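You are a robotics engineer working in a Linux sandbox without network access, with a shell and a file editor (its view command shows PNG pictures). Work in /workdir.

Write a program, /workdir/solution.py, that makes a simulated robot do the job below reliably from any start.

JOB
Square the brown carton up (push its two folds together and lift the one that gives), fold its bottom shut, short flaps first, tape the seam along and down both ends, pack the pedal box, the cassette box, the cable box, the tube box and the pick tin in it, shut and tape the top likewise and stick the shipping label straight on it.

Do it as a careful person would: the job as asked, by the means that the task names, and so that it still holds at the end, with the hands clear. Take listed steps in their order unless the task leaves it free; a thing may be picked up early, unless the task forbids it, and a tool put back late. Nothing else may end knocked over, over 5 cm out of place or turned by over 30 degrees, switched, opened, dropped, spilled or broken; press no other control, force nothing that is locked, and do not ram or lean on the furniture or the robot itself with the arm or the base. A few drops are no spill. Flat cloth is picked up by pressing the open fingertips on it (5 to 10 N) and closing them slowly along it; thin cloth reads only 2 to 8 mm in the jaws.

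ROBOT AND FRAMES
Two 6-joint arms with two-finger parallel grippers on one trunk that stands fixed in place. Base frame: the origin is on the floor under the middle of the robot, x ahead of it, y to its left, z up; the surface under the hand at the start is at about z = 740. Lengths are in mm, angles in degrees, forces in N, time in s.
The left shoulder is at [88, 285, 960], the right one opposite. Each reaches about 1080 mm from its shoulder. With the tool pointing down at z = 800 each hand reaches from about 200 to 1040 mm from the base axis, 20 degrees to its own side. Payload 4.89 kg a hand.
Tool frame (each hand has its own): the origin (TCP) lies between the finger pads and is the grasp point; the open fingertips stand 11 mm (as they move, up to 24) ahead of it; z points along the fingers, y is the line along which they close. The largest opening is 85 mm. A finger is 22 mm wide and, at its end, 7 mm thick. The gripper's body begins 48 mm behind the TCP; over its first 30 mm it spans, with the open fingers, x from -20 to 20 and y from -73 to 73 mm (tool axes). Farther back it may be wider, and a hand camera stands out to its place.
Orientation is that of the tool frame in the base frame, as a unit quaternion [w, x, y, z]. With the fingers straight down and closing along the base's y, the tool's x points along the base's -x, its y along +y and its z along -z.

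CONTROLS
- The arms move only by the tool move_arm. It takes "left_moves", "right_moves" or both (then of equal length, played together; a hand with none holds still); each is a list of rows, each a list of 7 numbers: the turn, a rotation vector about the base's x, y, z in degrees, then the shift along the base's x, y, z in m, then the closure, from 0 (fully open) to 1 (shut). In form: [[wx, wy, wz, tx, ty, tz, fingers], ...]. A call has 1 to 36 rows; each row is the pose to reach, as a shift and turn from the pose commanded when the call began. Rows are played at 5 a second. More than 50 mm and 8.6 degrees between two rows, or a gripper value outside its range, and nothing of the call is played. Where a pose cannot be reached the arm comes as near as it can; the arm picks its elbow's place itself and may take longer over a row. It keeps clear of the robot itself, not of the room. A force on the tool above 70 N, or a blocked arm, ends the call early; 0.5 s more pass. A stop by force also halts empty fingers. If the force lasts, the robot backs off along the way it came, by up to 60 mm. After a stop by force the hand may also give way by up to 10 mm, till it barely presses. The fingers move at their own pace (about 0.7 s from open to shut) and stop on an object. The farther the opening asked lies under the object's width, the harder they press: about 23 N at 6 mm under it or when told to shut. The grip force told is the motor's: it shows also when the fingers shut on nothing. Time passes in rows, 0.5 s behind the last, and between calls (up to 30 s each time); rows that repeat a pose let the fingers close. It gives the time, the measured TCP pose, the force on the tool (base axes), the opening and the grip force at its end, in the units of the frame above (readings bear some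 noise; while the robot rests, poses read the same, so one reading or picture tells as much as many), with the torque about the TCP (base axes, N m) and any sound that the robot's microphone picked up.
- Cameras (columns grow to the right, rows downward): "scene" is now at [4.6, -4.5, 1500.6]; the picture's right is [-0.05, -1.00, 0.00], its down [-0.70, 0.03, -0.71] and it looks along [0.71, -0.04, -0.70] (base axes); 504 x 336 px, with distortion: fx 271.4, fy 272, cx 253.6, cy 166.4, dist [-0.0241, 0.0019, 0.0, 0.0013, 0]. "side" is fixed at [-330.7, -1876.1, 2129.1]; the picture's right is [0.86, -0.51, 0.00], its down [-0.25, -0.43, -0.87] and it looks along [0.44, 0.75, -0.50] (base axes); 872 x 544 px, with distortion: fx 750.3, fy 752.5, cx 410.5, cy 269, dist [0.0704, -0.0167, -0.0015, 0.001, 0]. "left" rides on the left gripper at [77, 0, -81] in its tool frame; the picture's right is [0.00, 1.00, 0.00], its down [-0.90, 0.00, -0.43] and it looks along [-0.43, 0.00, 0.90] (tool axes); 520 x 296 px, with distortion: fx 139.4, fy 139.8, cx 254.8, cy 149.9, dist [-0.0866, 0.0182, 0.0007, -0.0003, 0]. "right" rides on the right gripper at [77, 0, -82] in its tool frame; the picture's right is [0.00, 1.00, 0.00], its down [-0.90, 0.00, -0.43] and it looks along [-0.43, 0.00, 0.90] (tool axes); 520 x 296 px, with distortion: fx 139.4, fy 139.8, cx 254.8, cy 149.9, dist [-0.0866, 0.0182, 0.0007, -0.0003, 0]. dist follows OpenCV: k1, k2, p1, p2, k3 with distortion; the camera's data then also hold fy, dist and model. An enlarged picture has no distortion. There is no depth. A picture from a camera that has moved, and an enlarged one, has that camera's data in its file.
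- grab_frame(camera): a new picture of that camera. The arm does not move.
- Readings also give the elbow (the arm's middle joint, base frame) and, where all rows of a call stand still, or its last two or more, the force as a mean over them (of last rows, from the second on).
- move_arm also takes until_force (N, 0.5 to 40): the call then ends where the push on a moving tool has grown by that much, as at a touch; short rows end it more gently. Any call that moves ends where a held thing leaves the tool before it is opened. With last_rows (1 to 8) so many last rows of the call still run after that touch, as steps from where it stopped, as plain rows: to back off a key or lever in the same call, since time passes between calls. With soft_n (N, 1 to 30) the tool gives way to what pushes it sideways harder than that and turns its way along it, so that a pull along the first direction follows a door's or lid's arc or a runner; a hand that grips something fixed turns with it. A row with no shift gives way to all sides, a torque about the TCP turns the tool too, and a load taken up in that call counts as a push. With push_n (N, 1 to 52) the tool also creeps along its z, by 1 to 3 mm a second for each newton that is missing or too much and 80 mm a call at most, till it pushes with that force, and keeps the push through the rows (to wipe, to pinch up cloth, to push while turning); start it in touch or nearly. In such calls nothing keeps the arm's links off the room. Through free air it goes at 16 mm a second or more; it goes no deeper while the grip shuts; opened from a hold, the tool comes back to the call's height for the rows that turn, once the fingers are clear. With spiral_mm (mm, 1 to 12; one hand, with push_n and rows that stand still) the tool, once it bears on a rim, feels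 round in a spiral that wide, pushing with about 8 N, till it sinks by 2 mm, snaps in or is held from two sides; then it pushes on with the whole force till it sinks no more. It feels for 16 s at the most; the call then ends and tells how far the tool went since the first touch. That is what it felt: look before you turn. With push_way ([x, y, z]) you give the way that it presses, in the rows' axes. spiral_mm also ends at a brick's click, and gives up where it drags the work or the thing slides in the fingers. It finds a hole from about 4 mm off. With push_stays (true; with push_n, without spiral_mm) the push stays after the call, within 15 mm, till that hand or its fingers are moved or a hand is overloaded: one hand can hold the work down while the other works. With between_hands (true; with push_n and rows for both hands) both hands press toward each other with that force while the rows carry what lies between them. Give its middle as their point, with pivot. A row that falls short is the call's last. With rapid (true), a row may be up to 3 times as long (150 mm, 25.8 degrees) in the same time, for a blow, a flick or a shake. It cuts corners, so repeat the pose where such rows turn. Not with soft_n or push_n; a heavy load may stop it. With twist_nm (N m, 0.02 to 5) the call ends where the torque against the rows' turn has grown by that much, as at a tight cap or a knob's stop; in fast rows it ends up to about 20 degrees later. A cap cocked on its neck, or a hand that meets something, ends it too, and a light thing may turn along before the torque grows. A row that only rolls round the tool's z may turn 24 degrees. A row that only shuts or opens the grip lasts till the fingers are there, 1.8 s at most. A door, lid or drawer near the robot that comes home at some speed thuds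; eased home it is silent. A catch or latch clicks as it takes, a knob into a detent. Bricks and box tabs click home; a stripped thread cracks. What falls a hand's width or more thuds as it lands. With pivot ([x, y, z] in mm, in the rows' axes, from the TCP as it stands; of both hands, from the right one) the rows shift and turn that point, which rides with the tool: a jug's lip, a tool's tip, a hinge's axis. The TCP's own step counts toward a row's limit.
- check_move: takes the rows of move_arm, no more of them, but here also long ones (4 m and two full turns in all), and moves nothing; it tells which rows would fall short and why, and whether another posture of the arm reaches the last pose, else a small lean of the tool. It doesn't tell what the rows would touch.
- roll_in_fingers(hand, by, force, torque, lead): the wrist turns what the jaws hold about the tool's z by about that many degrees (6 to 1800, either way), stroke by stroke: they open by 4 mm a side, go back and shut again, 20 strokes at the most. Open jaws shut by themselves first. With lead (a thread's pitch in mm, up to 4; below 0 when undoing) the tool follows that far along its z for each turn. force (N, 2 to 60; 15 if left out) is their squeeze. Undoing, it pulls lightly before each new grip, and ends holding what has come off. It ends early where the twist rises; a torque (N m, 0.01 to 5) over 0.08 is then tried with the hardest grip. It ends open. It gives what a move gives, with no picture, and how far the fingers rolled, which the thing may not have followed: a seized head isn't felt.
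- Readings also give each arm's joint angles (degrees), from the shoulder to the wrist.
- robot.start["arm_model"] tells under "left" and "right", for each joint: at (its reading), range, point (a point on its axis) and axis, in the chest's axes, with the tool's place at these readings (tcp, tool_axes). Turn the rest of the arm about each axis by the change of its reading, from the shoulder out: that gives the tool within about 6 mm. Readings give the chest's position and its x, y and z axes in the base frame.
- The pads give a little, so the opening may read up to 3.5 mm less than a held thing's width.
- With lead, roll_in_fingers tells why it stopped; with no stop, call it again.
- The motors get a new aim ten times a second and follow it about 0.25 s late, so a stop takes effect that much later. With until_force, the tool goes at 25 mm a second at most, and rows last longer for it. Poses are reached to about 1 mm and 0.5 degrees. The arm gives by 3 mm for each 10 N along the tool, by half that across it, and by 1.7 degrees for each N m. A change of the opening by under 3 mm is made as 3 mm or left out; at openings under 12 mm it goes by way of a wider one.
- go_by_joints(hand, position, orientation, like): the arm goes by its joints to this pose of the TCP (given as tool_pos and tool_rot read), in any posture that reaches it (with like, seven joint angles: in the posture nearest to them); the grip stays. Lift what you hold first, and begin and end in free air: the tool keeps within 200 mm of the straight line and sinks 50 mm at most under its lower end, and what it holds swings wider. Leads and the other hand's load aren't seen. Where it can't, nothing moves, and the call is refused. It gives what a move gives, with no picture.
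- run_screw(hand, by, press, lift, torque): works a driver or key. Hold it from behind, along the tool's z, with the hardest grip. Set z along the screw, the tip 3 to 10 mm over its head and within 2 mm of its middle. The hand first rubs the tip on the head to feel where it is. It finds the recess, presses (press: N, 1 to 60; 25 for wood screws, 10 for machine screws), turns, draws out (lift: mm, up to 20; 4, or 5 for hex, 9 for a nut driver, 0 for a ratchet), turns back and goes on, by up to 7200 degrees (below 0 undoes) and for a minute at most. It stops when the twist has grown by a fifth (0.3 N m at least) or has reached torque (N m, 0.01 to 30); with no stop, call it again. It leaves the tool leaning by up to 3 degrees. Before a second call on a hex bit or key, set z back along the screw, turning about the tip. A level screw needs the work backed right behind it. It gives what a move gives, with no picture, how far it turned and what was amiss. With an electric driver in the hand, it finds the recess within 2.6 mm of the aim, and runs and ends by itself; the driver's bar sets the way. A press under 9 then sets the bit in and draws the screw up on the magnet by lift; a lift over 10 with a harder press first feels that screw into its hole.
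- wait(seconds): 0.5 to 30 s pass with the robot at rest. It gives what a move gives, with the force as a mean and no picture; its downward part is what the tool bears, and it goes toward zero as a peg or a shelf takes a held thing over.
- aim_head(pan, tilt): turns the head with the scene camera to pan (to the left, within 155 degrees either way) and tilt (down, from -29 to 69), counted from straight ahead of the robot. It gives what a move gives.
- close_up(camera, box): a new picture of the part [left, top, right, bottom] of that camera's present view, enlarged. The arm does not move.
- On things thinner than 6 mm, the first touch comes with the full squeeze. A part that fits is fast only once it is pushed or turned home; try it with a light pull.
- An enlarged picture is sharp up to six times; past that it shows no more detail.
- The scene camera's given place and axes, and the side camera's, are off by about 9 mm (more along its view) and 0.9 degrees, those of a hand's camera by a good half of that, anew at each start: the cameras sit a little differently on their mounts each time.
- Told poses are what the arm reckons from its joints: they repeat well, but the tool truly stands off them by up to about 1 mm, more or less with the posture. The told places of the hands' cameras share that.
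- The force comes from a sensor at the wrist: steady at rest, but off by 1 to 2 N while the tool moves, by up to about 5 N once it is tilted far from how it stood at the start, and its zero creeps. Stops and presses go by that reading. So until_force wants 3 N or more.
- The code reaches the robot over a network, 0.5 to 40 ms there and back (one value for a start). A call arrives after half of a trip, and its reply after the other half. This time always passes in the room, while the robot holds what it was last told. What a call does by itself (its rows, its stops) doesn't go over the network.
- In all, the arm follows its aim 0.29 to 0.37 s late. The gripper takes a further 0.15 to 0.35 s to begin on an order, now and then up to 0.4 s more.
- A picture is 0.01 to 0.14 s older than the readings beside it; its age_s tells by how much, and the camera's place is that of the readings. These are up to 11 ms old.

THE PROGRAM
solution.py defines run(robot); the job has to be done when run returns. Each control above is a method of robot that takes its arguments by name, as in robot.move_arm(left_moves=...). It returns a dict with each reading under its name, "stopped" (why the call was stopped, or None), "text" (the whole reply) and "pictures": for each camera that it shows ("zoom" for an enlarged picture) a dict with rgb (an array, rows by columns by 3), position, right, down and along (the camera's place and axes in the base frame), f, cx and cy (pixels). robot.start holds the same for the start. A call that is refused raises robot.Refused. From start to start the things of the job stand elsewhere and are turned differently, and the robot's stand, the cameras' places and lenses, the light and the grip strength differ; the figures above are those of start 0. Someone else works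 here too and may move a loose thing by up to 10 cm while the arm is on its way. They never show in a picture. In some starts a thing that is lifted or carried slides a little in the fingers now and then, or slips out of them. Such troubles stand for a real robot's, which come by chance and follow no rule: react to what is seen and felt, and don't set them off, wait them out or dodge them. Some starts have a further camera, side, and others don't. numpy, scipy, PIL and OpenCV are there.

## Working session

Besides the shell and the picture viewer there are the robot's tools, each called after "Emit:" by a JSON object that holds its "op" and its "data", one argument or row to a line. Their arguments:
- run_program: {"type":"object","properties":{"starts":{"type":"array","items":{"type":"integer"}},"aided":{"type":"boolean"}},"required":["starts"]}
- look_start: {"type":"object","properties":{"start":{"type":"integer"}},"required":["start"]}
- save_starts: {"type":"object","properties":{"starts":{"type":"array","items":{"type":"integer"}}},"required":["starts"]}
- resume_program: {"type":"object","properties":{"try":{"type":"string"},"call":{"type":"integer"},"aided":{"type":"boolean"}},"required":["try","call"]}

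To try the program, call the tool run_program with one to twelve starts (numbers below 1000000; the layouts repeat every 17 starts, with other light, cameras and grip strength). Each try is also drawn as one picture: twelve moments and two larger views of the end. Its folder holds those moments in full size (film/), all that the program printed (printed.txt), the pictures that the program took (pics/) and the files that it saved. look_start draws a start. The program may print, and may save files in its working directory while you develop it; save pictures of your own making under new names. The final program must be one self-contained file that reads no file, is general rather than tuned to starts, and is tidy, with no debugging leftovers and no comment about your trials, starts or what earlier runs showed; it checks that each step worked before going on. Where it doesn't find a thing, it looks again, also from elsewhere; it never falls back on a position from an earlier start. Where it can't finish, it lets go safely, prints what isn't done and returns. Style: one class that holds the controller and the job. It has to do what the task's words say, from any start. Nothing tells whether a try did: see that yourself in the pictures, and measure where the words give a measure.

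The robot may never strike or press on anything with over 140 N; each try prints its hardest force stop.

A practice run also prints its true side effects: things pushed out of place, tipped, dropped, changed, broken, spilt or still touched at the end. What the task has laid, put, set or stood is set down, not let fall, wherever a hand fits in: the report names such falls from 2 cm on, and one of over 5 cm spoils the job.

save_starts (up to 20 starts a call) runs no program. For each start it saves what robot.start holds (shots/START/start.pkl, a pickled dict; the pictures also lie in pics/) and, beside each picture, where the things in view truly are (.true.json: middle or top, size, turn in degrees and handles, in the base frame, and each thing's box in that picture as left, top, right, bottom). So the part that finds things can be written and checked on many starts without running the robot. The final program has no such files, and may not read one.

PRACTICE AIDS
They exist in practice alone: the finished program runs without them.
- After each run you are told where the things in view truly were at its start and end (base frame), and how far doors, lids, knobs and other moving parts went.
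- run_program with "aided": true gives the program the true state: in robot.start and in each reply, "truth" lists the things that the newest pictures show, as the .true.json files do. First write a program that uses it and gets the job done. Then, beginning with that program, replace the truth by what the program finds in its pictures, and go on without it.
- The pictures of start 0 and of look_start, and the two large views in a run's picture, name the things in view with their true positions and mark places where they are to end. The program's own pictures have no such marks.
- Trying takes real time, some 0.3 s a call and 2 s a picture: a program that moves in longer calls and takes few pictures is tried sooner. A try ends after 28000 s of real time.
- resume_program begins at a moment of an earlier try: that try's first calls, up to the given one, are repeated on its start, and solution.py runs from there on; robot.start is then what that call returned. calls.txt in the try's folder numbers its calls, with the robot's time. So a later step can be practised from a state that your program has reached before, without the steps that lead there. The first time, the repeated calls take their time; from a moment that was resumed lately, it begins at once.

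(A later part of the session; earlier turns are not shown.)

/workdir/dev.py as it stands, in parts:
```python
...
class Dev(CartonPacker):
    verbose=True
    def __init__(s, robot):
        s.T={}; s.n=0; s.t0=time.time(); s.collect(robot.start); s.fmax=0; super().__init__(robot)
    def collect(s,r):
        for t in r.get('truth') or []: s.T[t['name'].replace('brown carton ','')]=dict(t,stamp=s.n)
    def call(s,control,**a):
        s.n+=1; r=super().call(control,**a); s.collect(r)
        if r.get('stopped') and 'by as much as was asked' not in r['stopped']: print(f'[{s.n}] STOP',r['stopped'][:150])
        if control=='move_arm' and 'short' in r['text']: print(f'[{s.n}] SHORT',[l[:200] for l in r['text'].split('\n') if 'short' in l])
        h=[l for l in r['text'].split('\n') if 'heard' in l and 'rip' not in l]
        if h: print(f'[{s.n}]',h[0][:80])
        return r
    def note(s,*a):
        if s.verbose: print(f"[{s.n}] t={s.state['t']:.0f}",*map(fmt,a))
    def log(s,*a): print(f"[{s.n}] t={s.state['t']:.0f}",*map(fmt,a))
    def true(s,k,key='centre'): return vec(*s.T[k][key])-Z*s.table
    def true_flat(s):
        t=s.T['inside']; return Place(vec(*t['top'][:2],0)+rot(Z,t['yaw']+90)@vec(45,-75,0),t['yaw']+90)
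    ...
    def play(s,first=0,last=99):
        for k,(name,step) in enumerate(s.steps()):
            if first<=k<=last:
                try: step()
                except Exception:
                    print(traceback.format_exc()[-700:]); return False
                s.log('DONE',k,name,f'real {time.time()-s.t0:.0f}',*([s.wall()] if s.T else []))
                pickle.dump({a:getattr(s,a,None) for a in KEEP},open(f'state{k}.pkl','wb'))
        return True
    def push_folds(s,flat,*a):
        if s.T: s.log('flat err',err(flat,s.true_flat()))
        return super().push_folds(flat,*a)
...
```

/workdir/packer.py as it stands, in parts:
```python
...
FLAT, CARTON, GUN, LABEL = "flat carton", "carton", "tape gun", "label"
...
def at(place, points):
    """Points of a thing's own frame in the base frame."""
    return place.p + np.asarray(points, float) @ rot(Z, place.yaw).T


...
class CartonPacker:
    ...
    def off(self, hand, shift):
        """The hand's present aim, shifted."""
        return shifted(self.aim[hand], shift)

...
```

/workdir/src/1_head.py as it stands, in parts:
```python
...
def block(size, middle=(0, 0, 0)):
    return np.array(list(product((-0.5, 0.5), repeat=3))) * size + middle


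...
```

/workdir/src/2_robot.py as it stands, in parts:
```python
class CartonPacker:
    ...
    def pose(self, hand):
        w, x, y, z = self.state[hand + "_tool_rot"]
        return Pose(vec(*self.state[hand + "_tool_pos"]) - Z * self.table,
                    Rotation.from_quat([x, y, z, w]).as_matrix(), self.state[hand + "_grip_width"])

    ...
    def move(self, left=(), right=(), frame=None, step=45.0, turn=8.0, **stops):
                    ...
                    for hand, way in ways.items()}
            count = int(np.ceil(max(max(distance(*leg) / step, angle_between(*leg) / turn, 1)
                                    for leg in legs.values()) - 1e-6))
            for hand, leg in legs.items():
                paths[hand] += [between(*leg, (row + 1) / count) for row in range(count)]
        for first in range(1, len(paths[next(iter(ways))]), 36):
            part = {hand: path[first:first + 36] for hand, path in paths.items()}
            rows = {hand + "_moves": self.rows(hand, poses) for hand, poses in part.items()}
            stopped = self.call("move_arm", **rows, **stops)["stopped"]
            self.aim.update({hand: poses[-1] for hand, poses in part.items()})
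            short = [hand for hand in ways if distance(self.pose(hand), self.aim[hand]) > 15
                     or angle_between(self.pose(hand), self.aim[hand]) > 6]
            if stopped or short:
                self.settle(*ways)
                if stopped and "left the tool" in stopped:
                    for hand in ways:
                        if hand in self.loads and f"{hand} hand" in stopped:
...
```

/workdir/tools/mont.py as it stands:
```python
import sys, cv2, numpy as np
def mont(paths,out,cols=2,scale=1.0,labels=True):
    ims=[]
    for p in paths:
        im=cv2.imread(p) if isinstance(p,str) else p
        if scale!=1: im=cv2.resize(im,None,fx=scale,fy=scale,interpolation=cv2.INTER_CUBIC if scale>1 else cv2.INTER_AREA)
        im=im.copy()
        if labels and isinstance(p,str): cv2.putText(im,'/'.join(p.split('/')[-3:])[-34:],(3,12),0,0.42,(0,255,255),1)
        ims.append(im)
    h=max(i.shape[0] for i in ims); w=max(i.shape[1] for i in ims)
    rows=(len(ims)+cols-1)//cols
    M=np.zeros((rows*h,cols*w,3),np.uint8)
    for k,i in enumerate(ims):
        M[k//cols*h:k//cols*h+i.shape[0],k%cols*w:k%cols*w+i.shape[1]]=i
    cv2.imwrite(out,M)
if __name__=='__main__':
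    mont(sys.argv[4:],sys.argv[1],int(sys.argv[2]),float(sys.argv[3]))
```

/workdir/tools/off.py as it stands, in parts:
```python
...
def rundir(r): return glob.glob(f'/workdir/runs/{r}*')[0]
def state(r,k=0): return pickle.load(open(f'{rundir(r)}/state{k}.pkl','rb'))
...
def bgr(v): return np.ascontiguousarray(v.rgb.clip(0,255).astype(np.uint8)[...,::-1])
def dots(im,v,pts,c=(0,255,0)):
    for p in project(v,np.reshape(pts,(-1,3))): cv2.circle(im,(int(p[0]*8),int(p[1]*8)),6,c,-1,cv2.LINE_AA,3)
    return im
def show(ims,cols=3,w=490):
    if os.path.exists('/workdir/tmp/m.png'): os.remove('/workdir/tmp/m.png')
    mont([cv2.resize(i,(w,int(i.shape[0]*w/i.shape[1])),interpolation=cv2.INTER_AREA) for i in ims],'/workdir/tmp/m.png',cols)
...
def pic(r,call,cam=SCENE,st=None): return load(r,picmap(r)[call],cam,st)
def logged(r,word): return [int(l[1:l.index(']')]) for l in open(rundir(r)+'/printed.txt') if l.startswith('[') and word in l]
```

View /workdir/tmp/m.png

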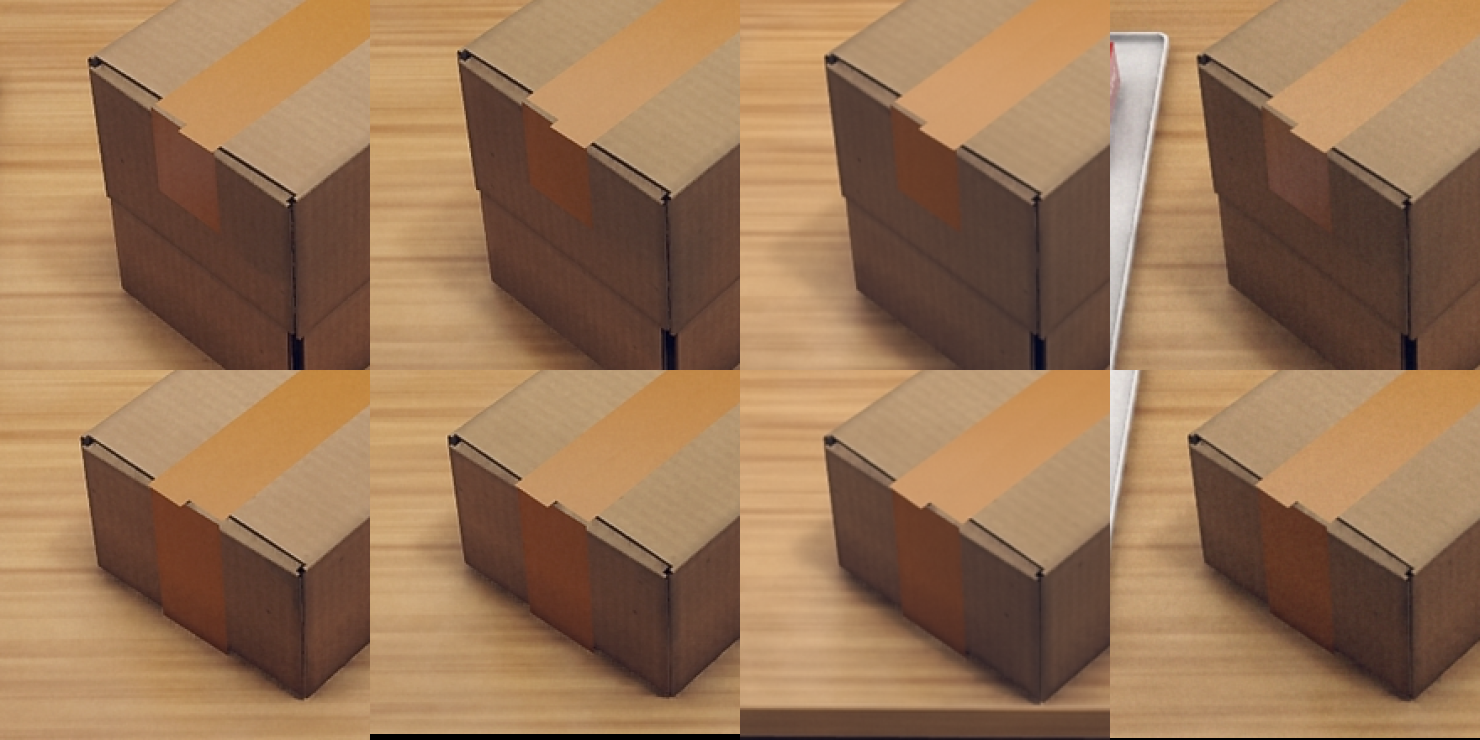

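```bash
cd /workdir && python3 - <<'E'
s=open('dev.py').read()
s=s.replace('''    def note(s,*a):
        if s.verbose: print(f"[{s.n}] t={s.state['t']:.0f}",*map(fmt,a))
''','''    def note(s,*a):
        line=' '.join([f"[{s.n}] t={s.state['t']:.0f}",*map(fmt,a)])
        print(line,file=open('notes.txt','a'))
        if s.verbose: print(line)
''')
s=s.replace("verbose=True","verbose=False")
s=s.replace("s.log('DONE',k,name,","s.note('DONE',k,name,")
s=s.replace("s.log('flat err'","s.note('flat err'")
s=s.replace("""if h: print(f'[{s.n}]',h[0][:80])""","""if h: (s.note if 'snap' in h[0] else s.log)(h[0][:80])
        if r.get('stopped') and 'left the tool' in r['stopped'] and s.loads:
            s.log('SLIP',s.loads,[s.pose(k).p for k in s.loads],'since',r['t']-s.gripped)
        if not s.loads and 't' in r: s.gripped=r['t']""")
s=s.replace("        return True\n","        s.log('ALL DONE'); return True\n")
s=s.replace("print(traceback.format_exc()[-700:])","s.log('FAILED',k,traceback.format_exc()[-500:])")
open('dev.py','w').write(s)
s=open('tools/off.py').read()
s=s.replace("open(rundir(r)+'/printed.txt')","open(rundir(r)+('/notes.txt' if os.path.exists(rundir(r)+'/notes.txt') else '/printed.txt'))")
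open('tools/off.py','w').write(s)
E
python3 -c "import dev"; cat shots/0/pics/*scene.true.json | head -50 | tr -d ' \n' | cut -c1-900
```

```text
{"time_s":0.0,"things":[{"name":"pedalbox","centre":[830.0,388.0,764.0],"size":[110.0,55.0,40.0],"yaw":-84.0,"tilt":0,"foot_top_z":[744.0,784.0],"box":[122,144,155,160]},{"name":"browncartoninside","top":[718.0,59.0,818.0],"size":[208.0,138.0],"yaw":-93.0},{"name":"cassettebox","centre":[740.0,383.0,780.0],"size":[112.0,36.0,72.0],"yaw":-89.0,"tilt":0,"foot_top_z":[744.0,816.0],"box":[113,155,152,177]},{"name":"cablebox","centre":[645.0,387.0,759.0],"size":[90.0,50.0,30.0],"yaw":-83.0,"tilt":0,"foot_top_z":[744.0,774.0],"box":[111,180,142,199]},{"name":"tubebox","centre":[807.0,275.0,762.0],"size":[85.0,36.0,36.0],"yaw":1.0,"tilt":0,"foot_top_z":[744.0,780.0],"box":[160,146,174,168]},{"name":"picktin","centre":[667.0,273.0,755.0],"size":[60.0,42.0,22.0],"yaw":7.0,"tilt":0,"foot_top_z":[744.0,766.0],"box":[154,177,167,193]},{"name":"shippinglabel","centre":[735.0,-451.0,815.0],"size":[70.
```

Emit:
{"op": "run_program", "data": {
  "starts": [38,39,40,41,42,43,44],
  "aided": true
}}

```text
start 38: the program ran to its end; ended at 22 s after 21 calls; force stops 0; side effects: none; picture: runs/061_start38/film.png
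truly, at the start (base frame, mm): pedal box middle [507.0, 300.0, 764.0], turned 84.0 degrees; brown carton inside top [606.0, -119.0, 818.0], turned -19.0 degrees; cassette box middle [596.0, 286.0, 780.0], turned 79.0 degrees; cable box middle [688.0, 262.0, 759.0], turned 85.0 degrees; tube box middle [554.0, 406.0, 762.0], turned 169.0 degrees; pick tin middle [691.0, 378.0, 755.0], turned 175.0 degrees; shipping label middle [645.0, -586.0, 815.0], turned -71.0 degrees; brown carton left bottom flap middle [559.0, -146.0, 748.0], turned to 0.0 degrees (shut 90.0, open 0.0); brown carton front bottom flap middle [591.0, -161.0, 742.0], turned to 0.0 degrees (shut 90.0, open 0.0); brown carton left wall middle [587.0, -66.0, 748.0], turned to 2.0 degrees (shut 90.0, open 0.0); brown carton back bottom flap middle [733.0, -211.0, 751.0], turned to 0.0 degrees (shut 90.0, open 0.0); white order tray middle [607.0, 325.0, 746.0], turned 81.0 degrees; brown carton back wall middle [762.0, -127.0, 751.0], turned to 178.0 degrees (shut 90.0, open 0.0); red tape gun middle [652.0, -394.0, 769.0], turned -1.0 degrees; brown carton left top flap middle [615.0, 15.0, 748.0], turned to 0.0 degrees (shut 90.0, open 0.0); brown carton front top flap middle [650.0, 7.0, 742.0], turned to 0.0 degrees (shut 90.0, open 0.0)
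truly, at the end (base frame, mm): pedal box middle [507.0, 300.0, 764.0], turned 84.0 degrees; brown carton inside top [606.0, -119.0, 818.0], turned -19.0 degrees; cassette box middle [596.0, 286.0, 780.0], turned 79.0 degrees; cable box middle [688.0, 262.0, 759.0], turned 85.0 degrees; tube box middle [554.0, 406.0, 762.0], turned 169.0 degrees; pick tin middle [691.0, 378.0, 755.0], turned 175.0 degrees; shipping label middle [645.0, -586.0, 815.0], turned -71.0 degrees; white order tray middle [607.0, 325.0, 746.0], turned 81.0 degrees; brown carton left top flap middle [615.0, 15.0, 748.0], turned to 0.0 degrees (shut 90.0, open 0.0); brown carton front top flap middle [650.0, 7.0, 742.0], turned to 0.0 degrees (shut 90.0, open 0.0); brown carton left wall middle [587.0, -66.0, 748.0], turned to 2.0 degrees (shut 90.0, open 0.0)
truly, parts that move: brown carton left bottom flap turns from 90 (shut) to 0 (open) degrees: 0 at the start, 0 to 0 on the way, 0 at the end; brown carton front bottom flap turns from 90 (shut) to 0 (open) degrees: 0 at the start, 0 to 0 on the way, 0 at the end; brown carton left wall turns from 90 (shut) to 0 (open) degrees: 2 at the start, 2 to 2 on the way, 2 at the end; brown carton back bottom flap turns from 90 (shut) to 0 (open) degrees: 0 at the start, 0 to 0 on the way, 0 at the end; brown carton back wall turns from 90 (shut) to 0 (open) degrees: 178 at the start, 178 to 178 on the way, 178 at the end; brown carton left top flap turns from 90 (shut) to 0 (open) degrees: 0 at the start, 0 to 0 on the way, 0 at the end; brown carton front top flap turns from 90 (shut) to 0 (open) degrees: 0 at the start, 0 to 0 on the way, 0 at the end; brown carton back top flap turns from 90 (shut) to 0 (open) degrees: 0 at the start, 0 to 0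 on the way, 0 at the end
[7] t=4 MISS label
[8] t=4 MISS label
[9] t=4 MISS label
[13] t=8 MISS label
[17] t=13 MISS label
[21] t=22 MISS label
[21] t=22 FAILED 0 recent call last):
  File "/workdir/dev.py", line 49, in play
    try: step()
         ~~~~^^
  File "/workdir/packer.py", line 759, in survey
    self.calibrate()
    ~~~~~~~~~~~~~~^^
  File "/workdir/packer.py", line 804, in calibrate
    marks = self.landmarks()
  File "/workdir/packer.py", line 795, in landmarks
    label = self.find(LABEL)
  File "/workdir/packer.py", line 725, in find
    raise RuntimeError(f"the {name} is nowhere to be seen")
RuntimeError: the label is nowhere to be seen

start 39: the program ran to its end; ended at 483 s after 290 calls; force stops 0; side effects: wj carton back top is still touched; wj carton front top is still touched; picture: runs/061_start39/film.png
truly, at the start (base frame, mm): pedal box middle [720.0, 401.0, 764.0], turned -78.0 degrees; brown carton inside top [582.0, 0.0, 818.0], turned -80.0 degrees; cassette box middle [631.0, 388.0, 780.0], turned -83.0 degrees; cable box middle [535.0, 383.0, 759.0], turned -77.0 degrees; tube box middle [707.0, 286.0, 762.0], turned 7.0 degrees; pick tin middle [568.0, 272.0, 755.0], turned 13.0 degrees; shipping label middle [686.0, -529.0, 815.0], turned -109.0 degrees; brown carton back bottom flap middle [566.0, -155.0, 751.0], turned to 0.0 degrees (shut 90.0, open 0.0); brown carton right bottom flap middle [576.0, -189.0, 744.0], turned to -0.0 degrees (shut 90.0, open 0.0); white order tray middle [632.0, 347.0, 746.0], turned -81.0 degrees; brown carton back wall middle [654.0, -139.0, 751.0], turned to 178.0 degrees (shut 90.0, open 0.0); brown carton front bottom flap middle [539.0, -8.0, 742.0], turned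 to 0.0 degrees (shut 90.0, open 0.0); brown carton left bottom flap middle [536.0, 27.0, 748.0], turned to 0.0 degrees (shut 90.0, open 0.0); red tape gun middle [649.0, -335.0, 769.0], turned -14.0 degrees; brown carton back top flap middle [741.0, -123.0, 751.0], turned to 0.0 degrees (shut 90.0, open 0.0); brown carton left wall middle [620.0, 43.0, 748.0], turned to 2.0 degrees (shut 90.0, open 0.0)
truly, at the end (base frame, mm): pedal box middle [663.0, 26.0, 767.0], turned 48.0 degrees; brown carton inside top [705.0, -16.0, 748.0], turned -41.0 degrees; cassette box middle [772.0, -70.0, 783.0], turned 49.0 degrees; cable box middle [661.0, 29.0, 802.0], turned 48.0 degrees; tube box middle [724.0, -18.0, 761.0], turned 48.0 degrees; pick tin middle [726.0, -17.0, 790.0], turned 48.0 degrees; shipping label middle [686.0, -529.0, 815.0], turned -109.0 degrees; brown carton left top flap middle [653.0, 32.0, 839.0], turned to 89.6 degrees (shut 90.0, open 0.0); brown carton front top flap middle [730.0, 13.0, 845.0], turned to 87.3 degrees (shut 90.0, open 0.0); brown carton back top flap middle [684.0, -49.0, 844.0], turned to 87.9 degrees (shut 90.0, open 0.0); red tape gun middle [645.0, -335.0, 769.0], turned -16.0 degrees; brown carton left wall middle [623.0, 56.0, 792.0], turned to 87.6 degrees (shut 90.0, open 0.0); brown carton right top flap middle [762.0, -67.0, 839.0], turned to 89.6 degrees (shut 90.0, open 0.0); brown carton back wall middle [659.0, -77.0, 792.0], turned to 92.4 degrees (shut 90.0, open 0.0); brown carton left bottom flap middle [653.0, 32.0, 745.0], turned to 89.7 degrees (shut 90.0, open 0.0); brown carton front bottom flap middle [730.0, 13.0, 742.0], turned to 90.0 degrees (shut 90.0, open 0.0)
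truly, parts that move: brown carton back bottom flap turns from 90 (shut) to 0 (open) degrees: 0 at the start, 0 to 90.3 on the way, 90 at the end; brown carton right bottom flap turns from 90 (shut) to 0 (open) degrees: -0 at the start, -0 to 99.2 on the way, 89.7 at the end; brown carton back wall turns from 90 (shut) to 0 (open) degrees: 178 at the start, 87.9 to 178 on the way, 92.4 at the end; brown carton front bottom flap turns from 90 (shut) to 0 (open) degrees: 0 at the start, -0.1 to 90.3 on the way, 90 at the end; brown carton left bottom flap turns from 90 (shut) to 0 (open) degrees: 0 at the start, 0 to 98 on the way, 89.7 at the end; brown carton back top flap turns from 90 (shut) to 0 (open) degrees: 0 at the start, -38.5 to 90.3 on the way, 87.9 at the end; brown carton left wall turns from 90 (shut) to 0 (open) degrees: 2 at the start, 2 to 92.1 on the way, 87.6 at the end; brown carton left top flap turns from 90 (shut) to 0 (open) degrees: 0 at the start, 0 to 98.1 on the way, 89.6 at the end
[59] t=41 MISS flat carton (640,-66,10.7) 0.40
[290] STOP stopped in row 5 (right hand): the held thing left the tool; the commanded pose is now the measured one
[290] t=483 SLIP {'right': 'tape gun'} ([ 601.7 -341.2  100.4]) since 2.1
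[290] t=483 FAILED 7        ~~~~~~~~~~~~~^^
  File "/workdir/packer.py", line 1136, in take_gun
    self.go(RIGHT, self.off(RIGHT, Z * 70), step=15)
    ~~~~~~~^^^^^^^^^^^^^^^^^^^^^^^^^^^^^^^^^^^^^^^^^
  File "/workdir/packer.py", line 647, in go
    return self.move(**{hand: way}, **options)
           ~~~~~~~~~^^^^^^^^^^^^^^^^^^^^^^^^^^
  File "/workdir/packer.py", line 637, in move
    raise LookupError(f"the {self.loads.pop(hand)} slipped out of the fingers")
LookupError: the tape gun slipped out of the fingers

start 40: the program ran to its end; ended at 215 s after 149 calls; force stops 0; side effects: wj carton right bottom is still touched; wj gun is still touched; wj carton left bottom is still touched; wj carton back bottom is still touched; picture: runs/061_start40/film.png
truly, at the start (base frame, mm): brown carton middle [644.0, 69.0, 742.0], turned -71.0 degrees; pedal box middle [823.0, 439.0, 764.0], turned -84.0 degrees; brown carton inside top [602.0, 55.0, 818.0], turned -71.0 degrees; cassette box middle [733.0, 435.0, 780.0], turned -89.0 degrees; cable box middle [637.0, 440.0, 759.0], turned -83.0 degrees; tube box middle [798.0, 326.0, 762.0], turned 1.0 degrees; pick tin middle [658.0, 326.0, 755.0], turned 7.0 degrees; shipping label middle [697.0, -521.0, 815.0], turned -63.0 degrees; white order tray middle [730.0, 395.0, 746.0], turned -87.0 degrees; brown carton back bottom flap middle [608.0, -102.0, 751.0], turned to 0.0 degrees (shut 90.0, open 0.0); brown carton back wall middle [692.0, -73.0, 751.0], turned to 178.0 degrees (shut 90.0, open 0.0); brown carton front bottom flap middle [560.0, 40.0, 742.0], turned to 0.0 degrees (shut 90.0, open 0.0); red tape gun middle [682.0, -308.0, 769.0], turned 7.0 degrees; brown carton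 left bottom flap middle [552.0, 75.0, 748.0], turned to 0.0 degrees (shut 90.0, open 0.0); brown carton back top flap middle [776.0, -45.0, 751.0], turned to 0.0 degrees (shut 90.0, open 0.0); brown carton left top flap middle [713.0, 129.0, 748.0], turned to 0.0 degrees (shut 90.0, open 0.0)
truly, at the end (base frame, mm): brown carton middle [617.0, 69.0, 868.0], turned -45.0 degrees; pedal box middle [823.0, 439.0, 764.0], turned -84.0 degrees; brown carton inside top [671.0, 124.0, 912.0], turned -45.0 degrees; cassette box middle [733.0, 435.0, 780.0], turned -89.0 degrees; cable box middle [637.0, 440.0, 759.0], turned -83.0 degrees; tube box middle [798.0, 326.0, 762.0], turned 1.0 degrees; pick tin middle [658.0, 326.0, 755.0], turned 7.0 degrees; shipping label middle [697.0, -521.0, 815.0], turned -63.0 degrees; brown carton back bottom flap middle [746.0, 190.0, 948.0], turned to -36.6 degrees (shut 90.0, open 0.0); brown carton right bottom flap middle [727.0, 71.0, 914.0], turned to 89.3 degrees (shut 90.0, open 0.0); red tape gun middle [626.0, 131.0, 1071.0], turned -61.0 degrees; brown carton back wall middle [730.0, 173.0, 866.0], turned to 92.6 degrees (shut 90.0, open 0.0); brown carton left bottom flap middle [613.0, 181.0, 941.0], turned to 44.5 degrees (shut 90.0, open 0.0); brown carton front bottom flap middle [617.0, 69.0, 957.0], turned to -1.4 degrees (shut 90.0, open 0.0); brown carton left wall middle [594.0, 200.0, 867.0], turned to 87.4 degrees (shut 90.0, open 0.0); brown carton back top flap middle [729.0, 173.0, 778.0], turned to 0.3 degrees (shut 90.0, open 0.0)
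truly, parts that move: brown carton back bottom flap turns from 90 (shut) to 0 (open) degrees: 0 at the start, -40.1 to 0 on the way, -36.6 at the end; brown carton back wall turns from 90 (shut) to 0 (open) degrees: 178 at the start, 87.6 to 178 on the way, 92.6 at the end; brown carton front bottom flap turns from 90 (shut) to 0 (open) degrees: 0 at the start, -8.2 to 0.1 on the way, -1.4 at the end; brown carton left bottom flap turns from 90 (shut) to 0 (open) degrees: 0 at the start, 0 to 94.4 on the way, 44.5 at the end; brown carton back top flap turns from 90 (shut) to 0 (open) degrees: 0 at the start, -0.1 to 4 on the way, 0.3 at the end; brown carton left top flap turns from 90 (shut) to 0 (open) degrees: 0 at the start, 0 to 0 on the way, 0 at the end; brown carton left wall turns from 90 (shut) to 0 (open) degrees: 2 at the start, 2 to 92.4 on the way, 87.4 at the end; brown carton front top flap turns from 90 (shut) to 0 (open) degrees: 0 at the start, 0 to 6.2 on the way, 4.6 at the end
[61] t=42 MISS flat carton (670,-2,18.7) 0.28
[149] SHORT ['right hand out of reach, approached as far as the arm can: row 19 (row 19: the arm would meet the other arm; short by 7.0 mm and 1.0 degrees)']
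[149] t=215 FAILED 3 h_roller_at(grip, y, top + z, lean) for y, z, lean in way), frame=place, **options)
           ~~~~~~~^^^^^^^^^^^^^^^^^^^^^^^^^^^^^^^^^^^^^^^^^^^^^^^^^^^^^^^^^^^^^^^^^^^^^^^^^^^^^^^^^^^^^^^^^^^^^^^^
  File "/workdir/packer.py", line 647, in go
    return self.move(**{hand: way}, **options)
           ~~~~~~~~~^^^^^^^^^^^^^^^^^^^^^^^^^^
  File "/workdir/packer.py", line 643, in move
    raise RuntimeError(stopped or f"the {short[0]} arm does not reach")
RuntimeError: the right arm does not reach

start 41: the program ran to its end; ended at 32 s after 51 calls; force stops 0; side effects: none; picture: runs/061_start41/film.png
truly, at the start (base frame, mm): pedal box middle [796.0, 305.0, 764.0], turned -90.0 degrees; brown carton inside top [644.0, 12.0, 818.0], turned -89.0 degrees; cassette box middle [706.0, 309.0, 780.0], turned -95.0 degrees; cable box middle [612.0, 323.0, 759.0], turned -89.0 degrees; tube box middle [761.0, 194.0, 762.0], turned -5.0 degrees; pick tin middle [621.0, 208.0, 755.0], turned 1.0 degrees; shipping label middle [786.0, -491.0, 815.0], turned -91.0 degrees; brown carton back bottom flap middle [602.0, -139.0, 751.0], turned to 0.0 degrees (shut 90.0, open 0.0); brown carton right bottom flap middle [607.0, -174.0, 744.0], turned to -0.0 degrees (shut 90.0, open 0.0); white order tray middle [699.0, 269.0, 746.0], turned -93.0 degrees; brown carton back wall middle [691.0, -137.0, 751.0], turned to 178.0 degrees (shut 90.0, open 0.0); red tape gun middle [668.0, -316.0, 769.0], turned -2.0 degrees; brown carton left bottom flap middle [603.0, 46.0, 748.0], turned to 0.0 degrees (shut 90.0, open 0.0); brown carton left wall middle [687.0, 48.0, 748.0], turned to 2.0 degrees (shut 90.0, open 0.0); brown carton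 front bottom flap middle [599.0, 11.0, 742.0], turned to 0.0 degrees (shut 90.0, open 0.0); brown carton back top flap middle [780.0, -135.0, 751.0], turned to 0.0 degrees (shut 90.0, open 0.0)
truly, at the end (base frame, mm): brown carton middle [688.0, 13.0, 742.0], turned -89.0 degrees; pedal box middle [796.0, 305.0, 764.0], turned -90.0 degrees; brown carton inside top [644.0, 12.0, 818.0], turned -89.0 degrees; cassette box middle [706.0, 309.0, 780.0], turned -95.0 degrees; cable box middle [612.0, 323.0, 759.0], turned -89.0 degrees; tube box middle [761.0, 194.0, 762.0], turned -5.0 degrees; pick tin middle [621.0, 208.0, 755.0], turned 1.0 degrees; shipping label middle [786.0, -491.0, 815.0], turned -91.0 degrees; brown carton front top flap middle [777.0, 14.0, 742.0], turned to 0.0 degrees (shut 90.0, open 0.0); brown carton left top flap middle [772.0, 50.0, 748.0], turned to 0.0 degrees (shut 90.0, open 0.0); brown carton back top flap middle [780.0, -135.0, 751.0], turned to 0.0 degrees (shut 90.0, open 0.0); brown carton left wall middle [687.0, 48.0, 748.0], turned to 2.0 degrees (shut 90.0, open 0.0); brown carton back wall middle [691.0, -137.0, 751.0], turned to 178.0 degrees (shut 90.0, open 0.0); leaflet middle [1135.0, 44.0, 847.0], turned -74.0 degrees; brown carton left bottom flap middle [603.0, 46.0, 748.0], turned to 0.0 degrees (shut 90.0, open 0.0); brown carton front bottom flap middle [599.0, 11.0, 742.0], turned to 0.0 degrees (shut 90.0, open 0.0)
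truly, parts that move: brown carton back bottom flap turns from 90 (shut) to 0 (open) degrees: 0 at the start, 0 to 0 on the way, 0 at the end; brown carton right bottom flap turns from 90 (shut) to 0 (open) degrees: -0 at the start, -0 to -0 on the way, -0 at the end; brown carton back wall turns from 90 (shut) to 0 (open) degrees: 178 at the start, 178 to 178 on the way, 178 at the end; brown carton left bottom flap turns from 90 (shut) to 0 (open) degrees: 0 at the start, 0 to 0 on the way, 0 at the end; brown carton left wall turns from 90 (shut) to 0 (open) degrees: 2 at the start, 2 to 2 on the way, 2 at the end; brown carton front bottom flap turns from 90 (shut) to 0 (open) degrees: 0 at the start, 0 to 0 on the way, 0 at the end; brown carton back top flap turns from 90 (shut) to 0 (open) degrees: 0 at the start, 0 to 0 on the way, 0 at the end; brown carton left top flap turns from 90 (shut) to 0 (open) degrees: 0 at the start, 0 to 0 on the way, 0 at the end
[51] SHORT ['right hand out of reach, approached as far as the arm can: row 5 (row 5: joint 3 at its end (1 is at the shoulder); short by 11.0 mm and 0.0 degrees)']
[51] t=32 FAILED 0 and].p[2], TRAVEL - 40))),
    ~~~~~~~~~^^^^^^^^^^^^^^^^^^^^^^^^^^^^^^^^^^^^^^^^^^^^^^^^^^^^^^^^^^^^^^^^^^^^^^^^^^^^^^^^^^^
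                        Pose(vec(600, 560 * SIDE[hand], TRAVEL + 30), down()), Pose()] for hand in hands})
                        ^^^^^^^^^^^^^^^^^^^^^^^^^^^^^^^^^^^^^^^^^^^^^^^^^^^^^^^^^^^^^^^^^^^^^^^^^^^^^^^^^^
  File "/workdir/packer.py", line 643, in move
    raise RuntimeError(stopped or f"the {short[0]} arm does not reach")
RuntimeError: the right arm does not reach

start 42: the program ran to its end; ended at 727 s after 401 calls; force stops 0; side effects: none; picture: runs/061_start42/film.png
truly, at the start (base frame, mm): brown carton middle [754.0, -3.0, 742.0], turned 9.0 degrees; pedal box middle [934.0, 326.0, 764.0], turned -105.0 degrees; brown carton inside top [761.0, -47.0, 818.0], turned 9.0 degrees; cassette box middle [848.0, 353.0, 780.0], turned -110.0 degrees; cable box middle [761.0, 392.0, 759.0], turned -104.0 degrees; tube box middle [871.0, 228.0, 762.0], turned -20.0 degrees; pick tin middle [740.0, 278.0, 755.0], turned -14.0 degrees; shipping label middle [787.0, -559.0, 815.0], turned -115.0 degrees; brown carton left bottom flap middle [732.0, -92.0, 748.0], turned to 0.0 degrees (shut 90.0, open 0.0); brown carton left top flap middle [706.0, 76.0, 748.0], turned to 0.0 degrees (shut 90.0, open 0.0); brown carton front bottom flap middle [767.0, -90.0, 742.0], turned to 0.0 degrees (shut 90.0, open 0.0); red tape gun middle [784.0, -366.0, 769.0], turned -8.0 degrees; brown carton front top flap middle [740.0, 85.0, 742.0], turned to 0.0 degrees (shut 90.0, open 0.0); brown carton left wall middle [719.0, -8.0, 748.0], turned to 2.0 degrees (shut 90.0, open 0.0); white order tray middle [831.0, 317.0, 746.0], turned -108.0 degrees
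truly, at the end (base frame, mm): brown carton middle [774.0, 45.0, 792.0], turned -42.0 degrees; pedal box middle [689.0, 30.0, 767.0], turned -132.0 degrees; brown carton inside top [723.0, -12.0, 748.0], turned -42.0 degrees; cassette box middle [792.0, -63.0, 783.0], turned -131.0 degrees; cable box middle [682.0, 36.0, 802.0], turned -132.0 degrees; tube box middle [745.0, -12.0, 761.0], turned 48.0 degrees; pick tin middle [745.0, -12.0, 790.0], turned 48.0 degrees; shipping label middle [693.0, -36.0, 845.0], turned 48.0 degrees; label feeder middle [786.0, -559.0, 777.0], turned -115.0 degrees; red tape gun middle [784.0, -366.0, 769.0], turned -8.0 degrees
truly, parts that move: brown carton left bottom flap turns from 90 (shut) to 0 (open) degrees: 0 at the start, 0 to 98 on the way, 89.7 at the end; brown carton left top flap turns from 90 (shut) to 0 (open) degrees: 0 at the start, 0 to 98.6 on the way, 89.8 at the end; brown carton front bottom flap turns from 90 (shut) to 0 (open) degrees: 0 at the start, 0 to 90.3 on the way, 90 at the end; brown carton front top flap turns from 90 (shut) to 0 (open) degrees: 0 at the start, 0 to 90.3 on the way, 90.2 at the end; brown carton left wall turns from 90 (shut) to 0 (open) degrees: 2 at the start, 2 to 92.7 on the way, 87.5 at the end; brown carton back top flap turns from 90 (shut) to 0 (open) degrees: 0 at the start, -38.6 to 90.3 on the way, 90.2 at the end; brown carton back wall turns from 90 (shut) to 0 (open) degrees: 178 at the start, 87.3 to 178 on the way, 92.5 at the end; brown carton right top flap turns from 90 (shut) to 0 (open) degrees: -0 at the start, -0 to 97.4 on the way, 89.8 at the end
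[163] STOP stopped in row 2 (left hand): the held thing left the tool; the commanded pose is now the measured one
[163] t=253 SLIP {'right': 'tape gun'} ([515.8 147.2 296.3]) since 47.2
[346] STOP stopped in row 2 (left hand): the held thing left the tool; the commanded pose is now the measured one
[346] t=613 SLIP {'right': 'tape gun'} ([529.1 163.  208.5]) since 52.4
[368] t=657 MISS label (818,-564,-41.0) 0.60
[384] SHORT ['right hand out of reach, approached as far as the arm can: row 2 (row 2: joint 3 at its end (1 is at the shoulder); short by 6.0 mm and 0.0 degrees)']
[401] t=726 ALL DONE

start 43: the program ran to its end; ended at 28 s after 48 calls; force stops 0; side effects: none; picture: runs/061_start43/film.png
truly, at the start (base frame, mm): brown carton middle [781.0, 174.0, 742.0], turned -97.0 degrees; pedal box middle [681.0, 445.0, 764.0], turned 91.0 degrees; brown carton inside top [737.0, 179.0, 818.0], turned -97.0 degrees; cassette box middle [771.0, 442.0, 780.0], turned 86.0 degrees; cable box middle [865.0, 428.0, 759.0], turned 92.0 degrees; tube box middle [715.0, 556.0, 762.0], turned 176.0 degrees; pick tin middle [855.0, 543.0, 755.0], turned -178.0 degrees; shipping label middle [838.0, -374.0, 815.0], turned -67.0 degrees; brown carton back bottom flap middle [674.0, 36.0, 751.0], turned to 0.0 degrees (shut 90.0, open 0.0); brown carton back wall middle [762.0, 25.0, 751.0], turned to 178.0 degrees (shut 90.0, open 0.0); red tape gun middle [786.0, -184.0, 769.0], turned -6.0 degrees; white order tray middle [777.0, 481.0, 746.0], turned 88.0 degrees; brown carton back top flap middle [851.0, 14.0, 751.0], turned to 0.0 degrees (shut 90.0, open 0.0); brown carton front bottom flap middle [693.0, 185.0, 742.0], turned to 0.0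 degrees (shut 90.0, open 0.0); brown carton left bottom flap middle [701.0, 219.0, 748.0], turned to 0.0 degrees (shut 90.0, open 0.0); brown carton left wall middle [785.0, 208.0, 748.0], turned to 2.0 degrees (shut 90.0, open 0.0)
truly, at the end (base frame, mm): brown carton middle [781.0, 174.0, 742.0], turned -97.0 degrees; pedal box middle [681.0, 445.0, 764.0], turned 91.0 degrees; brown carton inside top [737.0, 179.0, 818.0], turned -97.0 degrees; cassette box middle [771.0, 442.0, 780.0], turned 86.0 degrees; cable box middle [865.0, 428.0, 759.0], turned 92.0 degrees; tube box middle [715.0, 556.0, 762.0], turned 176.0 degrees; pick tin middle [855.0, 543.0, 755.0], turned -178.0 degrees; shipping label middle [838.0, -374.0, 815.0], turned -67.0 degrees; brown carton back top flap middle [851.0, 14.0, 751.0], turned to 0.0 degrees (shut 90.0, open 0.0); brown carton back wall middle [762.0, 25.0, 751.0], turned to 178.0 degrees (shut 90.0, open 0.0); red tape gun middle [786.0, -184.0, 769.0], turned -6.0 degrees; brown carton front top flap middle [869.0, 162.0, 742.0], turned to 0.0 degrees (shut 90.0, open 0.0); brown carton right bottom flap middle [674.0, 1.0, 744.0], turned to -0.0 degrees (shut 90.0, open 0.0); brown carton back bottom flap middle [674.0, 36.0, 751.0], turned to 0.0 degrees (shut 90.0, open 0.0); brown carton left top flap middle [870.0, 198.0, 748.0], turned to 0.0 degrees (shut 90.0, open 0.0); brown carton left wall middle [785.0, 208.0, 748.0], turned to 2.0 degrees (shut 90.0, open 0.0)
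truly, parts that move: brown carton back bottom flap turns from 90 (shut) to 0 (open) degrees: 0 at the start, 0 to 0 on the way, 0 at the end; brown carton back wall turns from 90 (shut) to 0 (open) degrees: 178 at the start, 178 to 178 on the way, 178 at the end; brown carton back top flap turns from 90 (shut) to 0 (open) degrees: 0 at the start, 0 to 0 on the way, 0 at the end; brown carton front bottom flap turns from 90 (shut) to 0 (open) degrees: 0 at the start, 0 to 0 on the way, 0 at the end; brown carton left bottom flap turns from 90 (shut) to 0 (open) degrees: 0 at the start, 0 to 0 on the way, 0 at the end; brown carton left wall turns from 90 (shut) to 0 (open) degrees: 2 at the start, 2 to 2 on the way, 2 at the end; brown carton left top flap turns from 90 (shut) to 0 (open) degrees: 0 at the start, 0 to 0 on the way, 0 at the end; brown carton front top flap turns from 90 (shut) to 0 (open) degrees: 0 at the start, 0 to 0 on the way, 0 at the end
[48] SHORT ['right hand out of reach, approached as far as the arm can: row 17 (row 17: joint 3 at its end (1 is at the shoulder); short by 42.0 mm and 0.0 degrees)']
[48] t=28 FAILED 0  tips_at(reachable(hand, spot + Z * 200), down()), tips_at(spot + Z * 60, down()), Pose())
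    ~~~~~~~^^^^^^^^^^^^^^^^^^^^^^^^^^^^^^^^^^^^^^^^^^^^^^^^^^^^^^^^^^^^^^^^^^^^^^^^^^^^^^^^^^^^^^^^^^^^^^^^
  File "/workdir/packer.py", line 647, in go
    return self.move(**{hand: way}, **options)
           ~~~~~~~~~^^^^^^^^^^^^^^^^^^^^^^^^^^
  File "/workdir/packer.py", line 643, in move
    raise RuntimeError(stopped or f"the {short[0]} arm does not reach")
RuntimeError: the right arm does not reach

start 44: the program ran to its end; ended at 693 s after 393 calls; force stops 0; side effects: none; picture: runs/061_start44/film.png
truly, at the start (base frame, mm): pedal box middle [840.0, 415.0, 764.0], turned -89.0 degrees; brown carton inside top [676.0, 97.0, 818.0], turned -70.0 degrees; cassette box middle [750.0, 418.0, 780.0], turned -94.0 degrees; cable box middle [656.0, 432.0, 759.0], turned -88.0 degrees; tube box middle [806.0, 304.0, 762.0], turned -4.0 degrees; pick tin middle [667.0, 316.0, 755.0], turned 2.0 degrees; shipping label middle [764.0, -434.0, 815.0], turned -76.0 degrees; brown carton back bottom flap middle [685.0, -59.0, 751.0], turned to 0.0 degrees (shut 90.0, open 0.0); brown carton right bottom flap middle [701.0, -90.0, 744.0], turned to -0.0 degrees (shut 90.0, open 0.0); red tape gun middle [754.0, -241.0, 769.0], turned 1.0 degrees; brown carton back wall middle [769.0, -29.0, 751.0], turned to 178.0 degrees (shut 90.0, open 0.0); white order tray middle [744.0, 378.0, 746.0], turned -92.0 degrees; brown carton front bottom flap middle [635.0, 82.0, 742.0], turned to 0.0 degrees (shut 90.0, open 0.0); brown carton left bottom flap middle [626.0, 117.0, 748.0], turned to 0.0 degrees (shut 90.0, open 0.0); brown carton back top flap middle [852.0, 1.0, 751.0], turned to 0.0 degrees (shut 90.0, open 0.0); label feeder middle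 [767.0, -433.0, 777.0], turned -76.0 degrees
truly, at the end (base frame, mm): brown carton middle [749.0, 52.0, 792.0], turned -42.0 degrees; pedal box middle [657.0, 37.0, 767.0], turned 49.0 degrees; brown carton inside top [698.0, -5.0, 748.0], turned -42.0 degrees; cassette box middle [764.0, -58.0, 783.0], turned -131.0 degrees; cable box middle [656.0, 42.0, 802.0], turned 48.0 degrees; tube box middle [716.0, -7.0, 761.0], turned 48.0 degrees; pick tin middle [721.0, -4.0, 790.0], turned 48.0 degrees; shipping label middle [671.0, -28.0, 845.0], turned 49.0 degrees; label feeder middle [761.0, -434.0, 777.0], turned -75.0 degrees; white order tray middle [744.0, 378.0, 746.0], turned -92.0 degrees
truly, parts that move: brown carton back bottom flap turns from 90 (shut) to 0 (open) degrees: 0 at the start, 0 to 90.3 on the way, 90 at the end; brown carton right bottom flap turns from 90 (shut) to 0 (open) degrees: -0 at the start, -0 to 99.2 on the way, 89.7 at the end; brown carton back wall turns from 90 (shut) to 0 (open) degrees: 178 at the start, 88 to 178 on the way, 92.5 at the end; brown carton front bottom flap turns from 90 (shut) to 0 (open) degrees: 0 at the start, 0 to 90.3 on the way, 90 at the end; brown carton left bottom flap turns from 90 (shut) to 0 (open) degrees: 0 at the start, 0 to 98.2 on the way, 89.7 at the end; brown carton back top flap turns from 90 (shut) to 0 (open) degrees: 0 at the start, -38.4 to 90.3 on the way, 90.1 at the end; brown carton left wall turns from 90 (shut) to 0 (open) degrees: 2 at the start, 2 to 92 on the way, 87.5 at the end; brown carton left top flap turns from 90 (shut) to 0 (open) degrees: 0 at the start, 0 to 98.8 on the way, 89.8 at the end
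[60] t=41 MISS flat carton (740,43,21.4) 0.40
[393] t=693 ALL DONE
```

```bash
cd /workdir; cat runs/061_start40/notes.txt; sed -n 95,149p runs/061_start40/calls.txt | tr '\n' ';' | sed 's/move_arm/m/g'
```

```text
[42] t=19 mounts [ -4.5 -10.1  10.7   0.5   0.4  -1.    4.7   2.8 -15.6  -0.3  -0.2  -0.3  -1.5  -0.8  -1.5  -0.   -0.1   0.2]
[55] t=37 DONE 0 look the table over real 57 (wall 2.0)
[73] t=57 flat err (1.5,0.1,-0.2)
[81] t=78 square [ 8.  -2.5  0. ] 3.1 0.96 8.8
[96] t=102 DONE 1 square the carton up real 132 (wall 89.9)
[103] t=116 short flaps
[105] t=124 long1
[106] t=128 B presses
[107] t=133 long2
[111] t=140 held [ 2.1  1.1 -1.4]
[112] t=141 held 6.0 [ 2.1  1.5 -2.8]
[113] t=141 DONE 2 fold the bottom shut real 177 (wall 87.4)
[138] t=192 far wall [-0.2  4.3  1.4] 10.0
[145] t=202 top [-0.7  0.4 -6.7] [52.9  0.   2. ]
[146] t=205 mid False [ 0.5  0.4 -3.1]
[148] t=211 side hold 0.00 [ -4.4   2.8 -15.4]
95 101.7 s m;96 102.5 s m;97 102.5 s close_up;98 104.6 s m;99 104.6 s close_up;100 105.9 s m;101 108.7 s m;102 113.1 s m;103 115.9 s m;104 119.1 s m;105 124.0 s m;106 128.0 s m;107 133.0 s m;108 134.8 s m;109 135.8 s m;110 138.2 s m;111 140.2 s m;112 141.1 s m;113 141.1 s close_up;114 144.6 s close_up;115 144.6 s close_up;116 149.2 s m;117 149.2 s close_up;118 150.8 s m;119 152.8 s m;120 154.4 s m;121 156.2 s m;122 158.0 s m;123 158.0 s close_up;124 163.8 s m;125 163.8 s close_up;126 169.7 s m;127 169.7 s close_up;128 175.3 s m;129 175.3 s close_up;130 176.3 s m;131 177.5 s m;132 179.5 s m;133 181.1 s m;134 182.3 s m;135 189.1 s m;136 190.5 s m;137 191.4 s m;138 192.4 s m;139 194.0 s m;140 196.6 s m;141 197.6 s m;142 198.6 s m;143 199.8 s m;144 200.8 s m;145 201.7 s m;146 205.1 s m;147 209.0 s m;148 210.6 s m;149 215.2 s m;
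```

View /workdir/runs/061_start40/film.png

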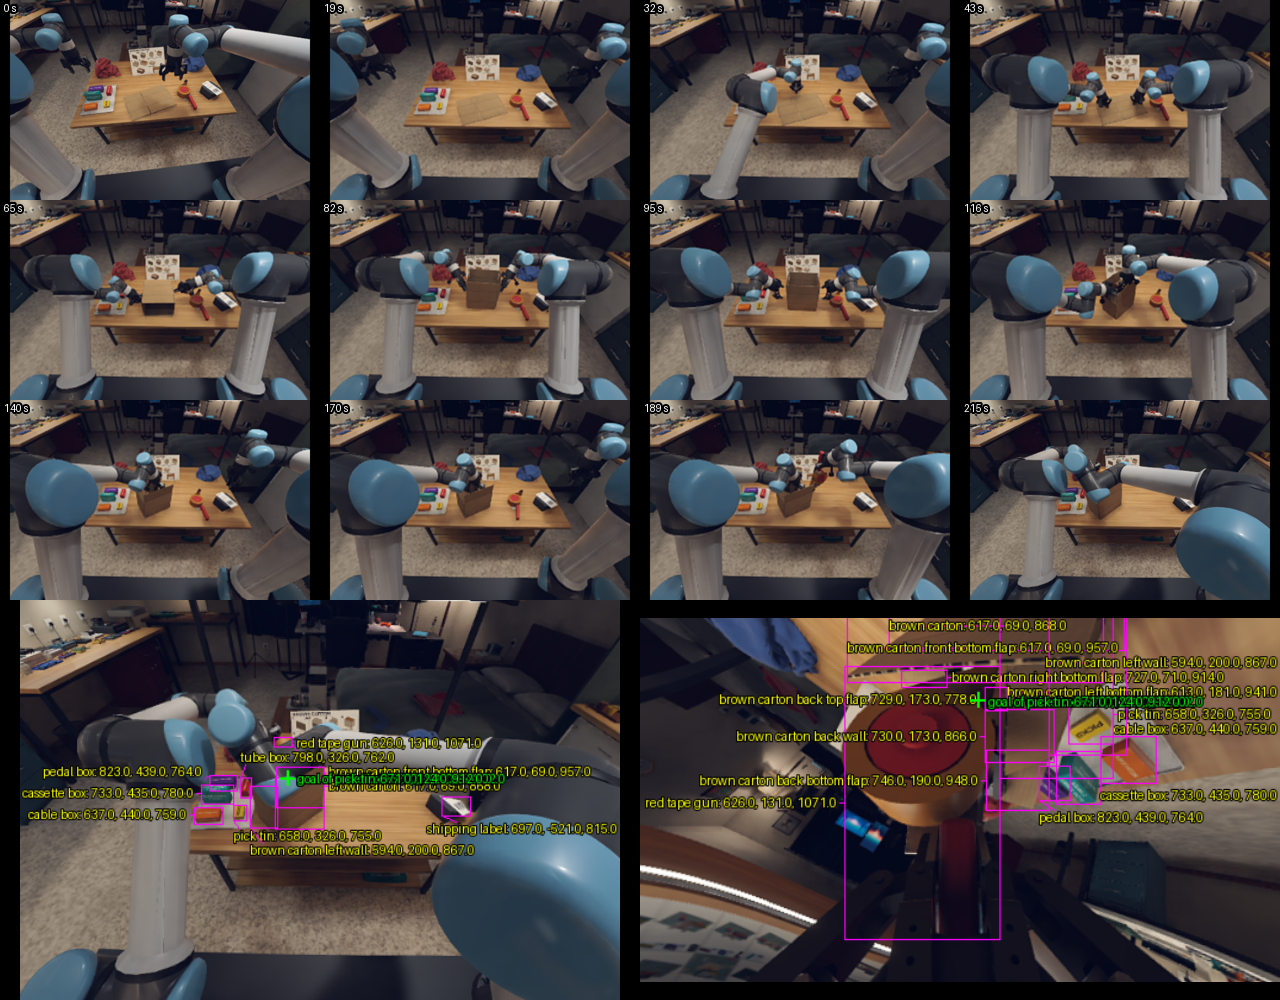

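```bash
cd /workdir && python3 - <<'E'
import sys; sys.path.insert(0,'/workdir/tools')
from off import *
r='061_start40'; ims=[]
for k in (1,2): st=state(r,k); print(k,st['places'][CARTON],st['work_spot'],st['height'])
for c in (97,99,113):
    v=pic(r,c); pl=state(r,1 if c<100 else 2)['places'][CARTON]
    ims.append(dots(bgr(v),v,at(pl,block((156,228,175),(0,0,87.5)))))
for f in ('06_95s','07_116s','08_140s'):
    im=cv2.imread(f'{rundir(r)}/film/{f}.png'); h,w=im.shape[:2]; ims.append(im[int(h*.2):int(h*.7),int(w*.25):int(w*.75)])
show(ims,3,490)
E
```

```text
1 Place(p=array([705., -15.,   0.]), yaw=50.0) [705. -15.] 175.0
2 Place(p=array([671.5,  48.2,   0. ]), yaw=np.float64(28.6875)) [705. -15.] 179.0
```

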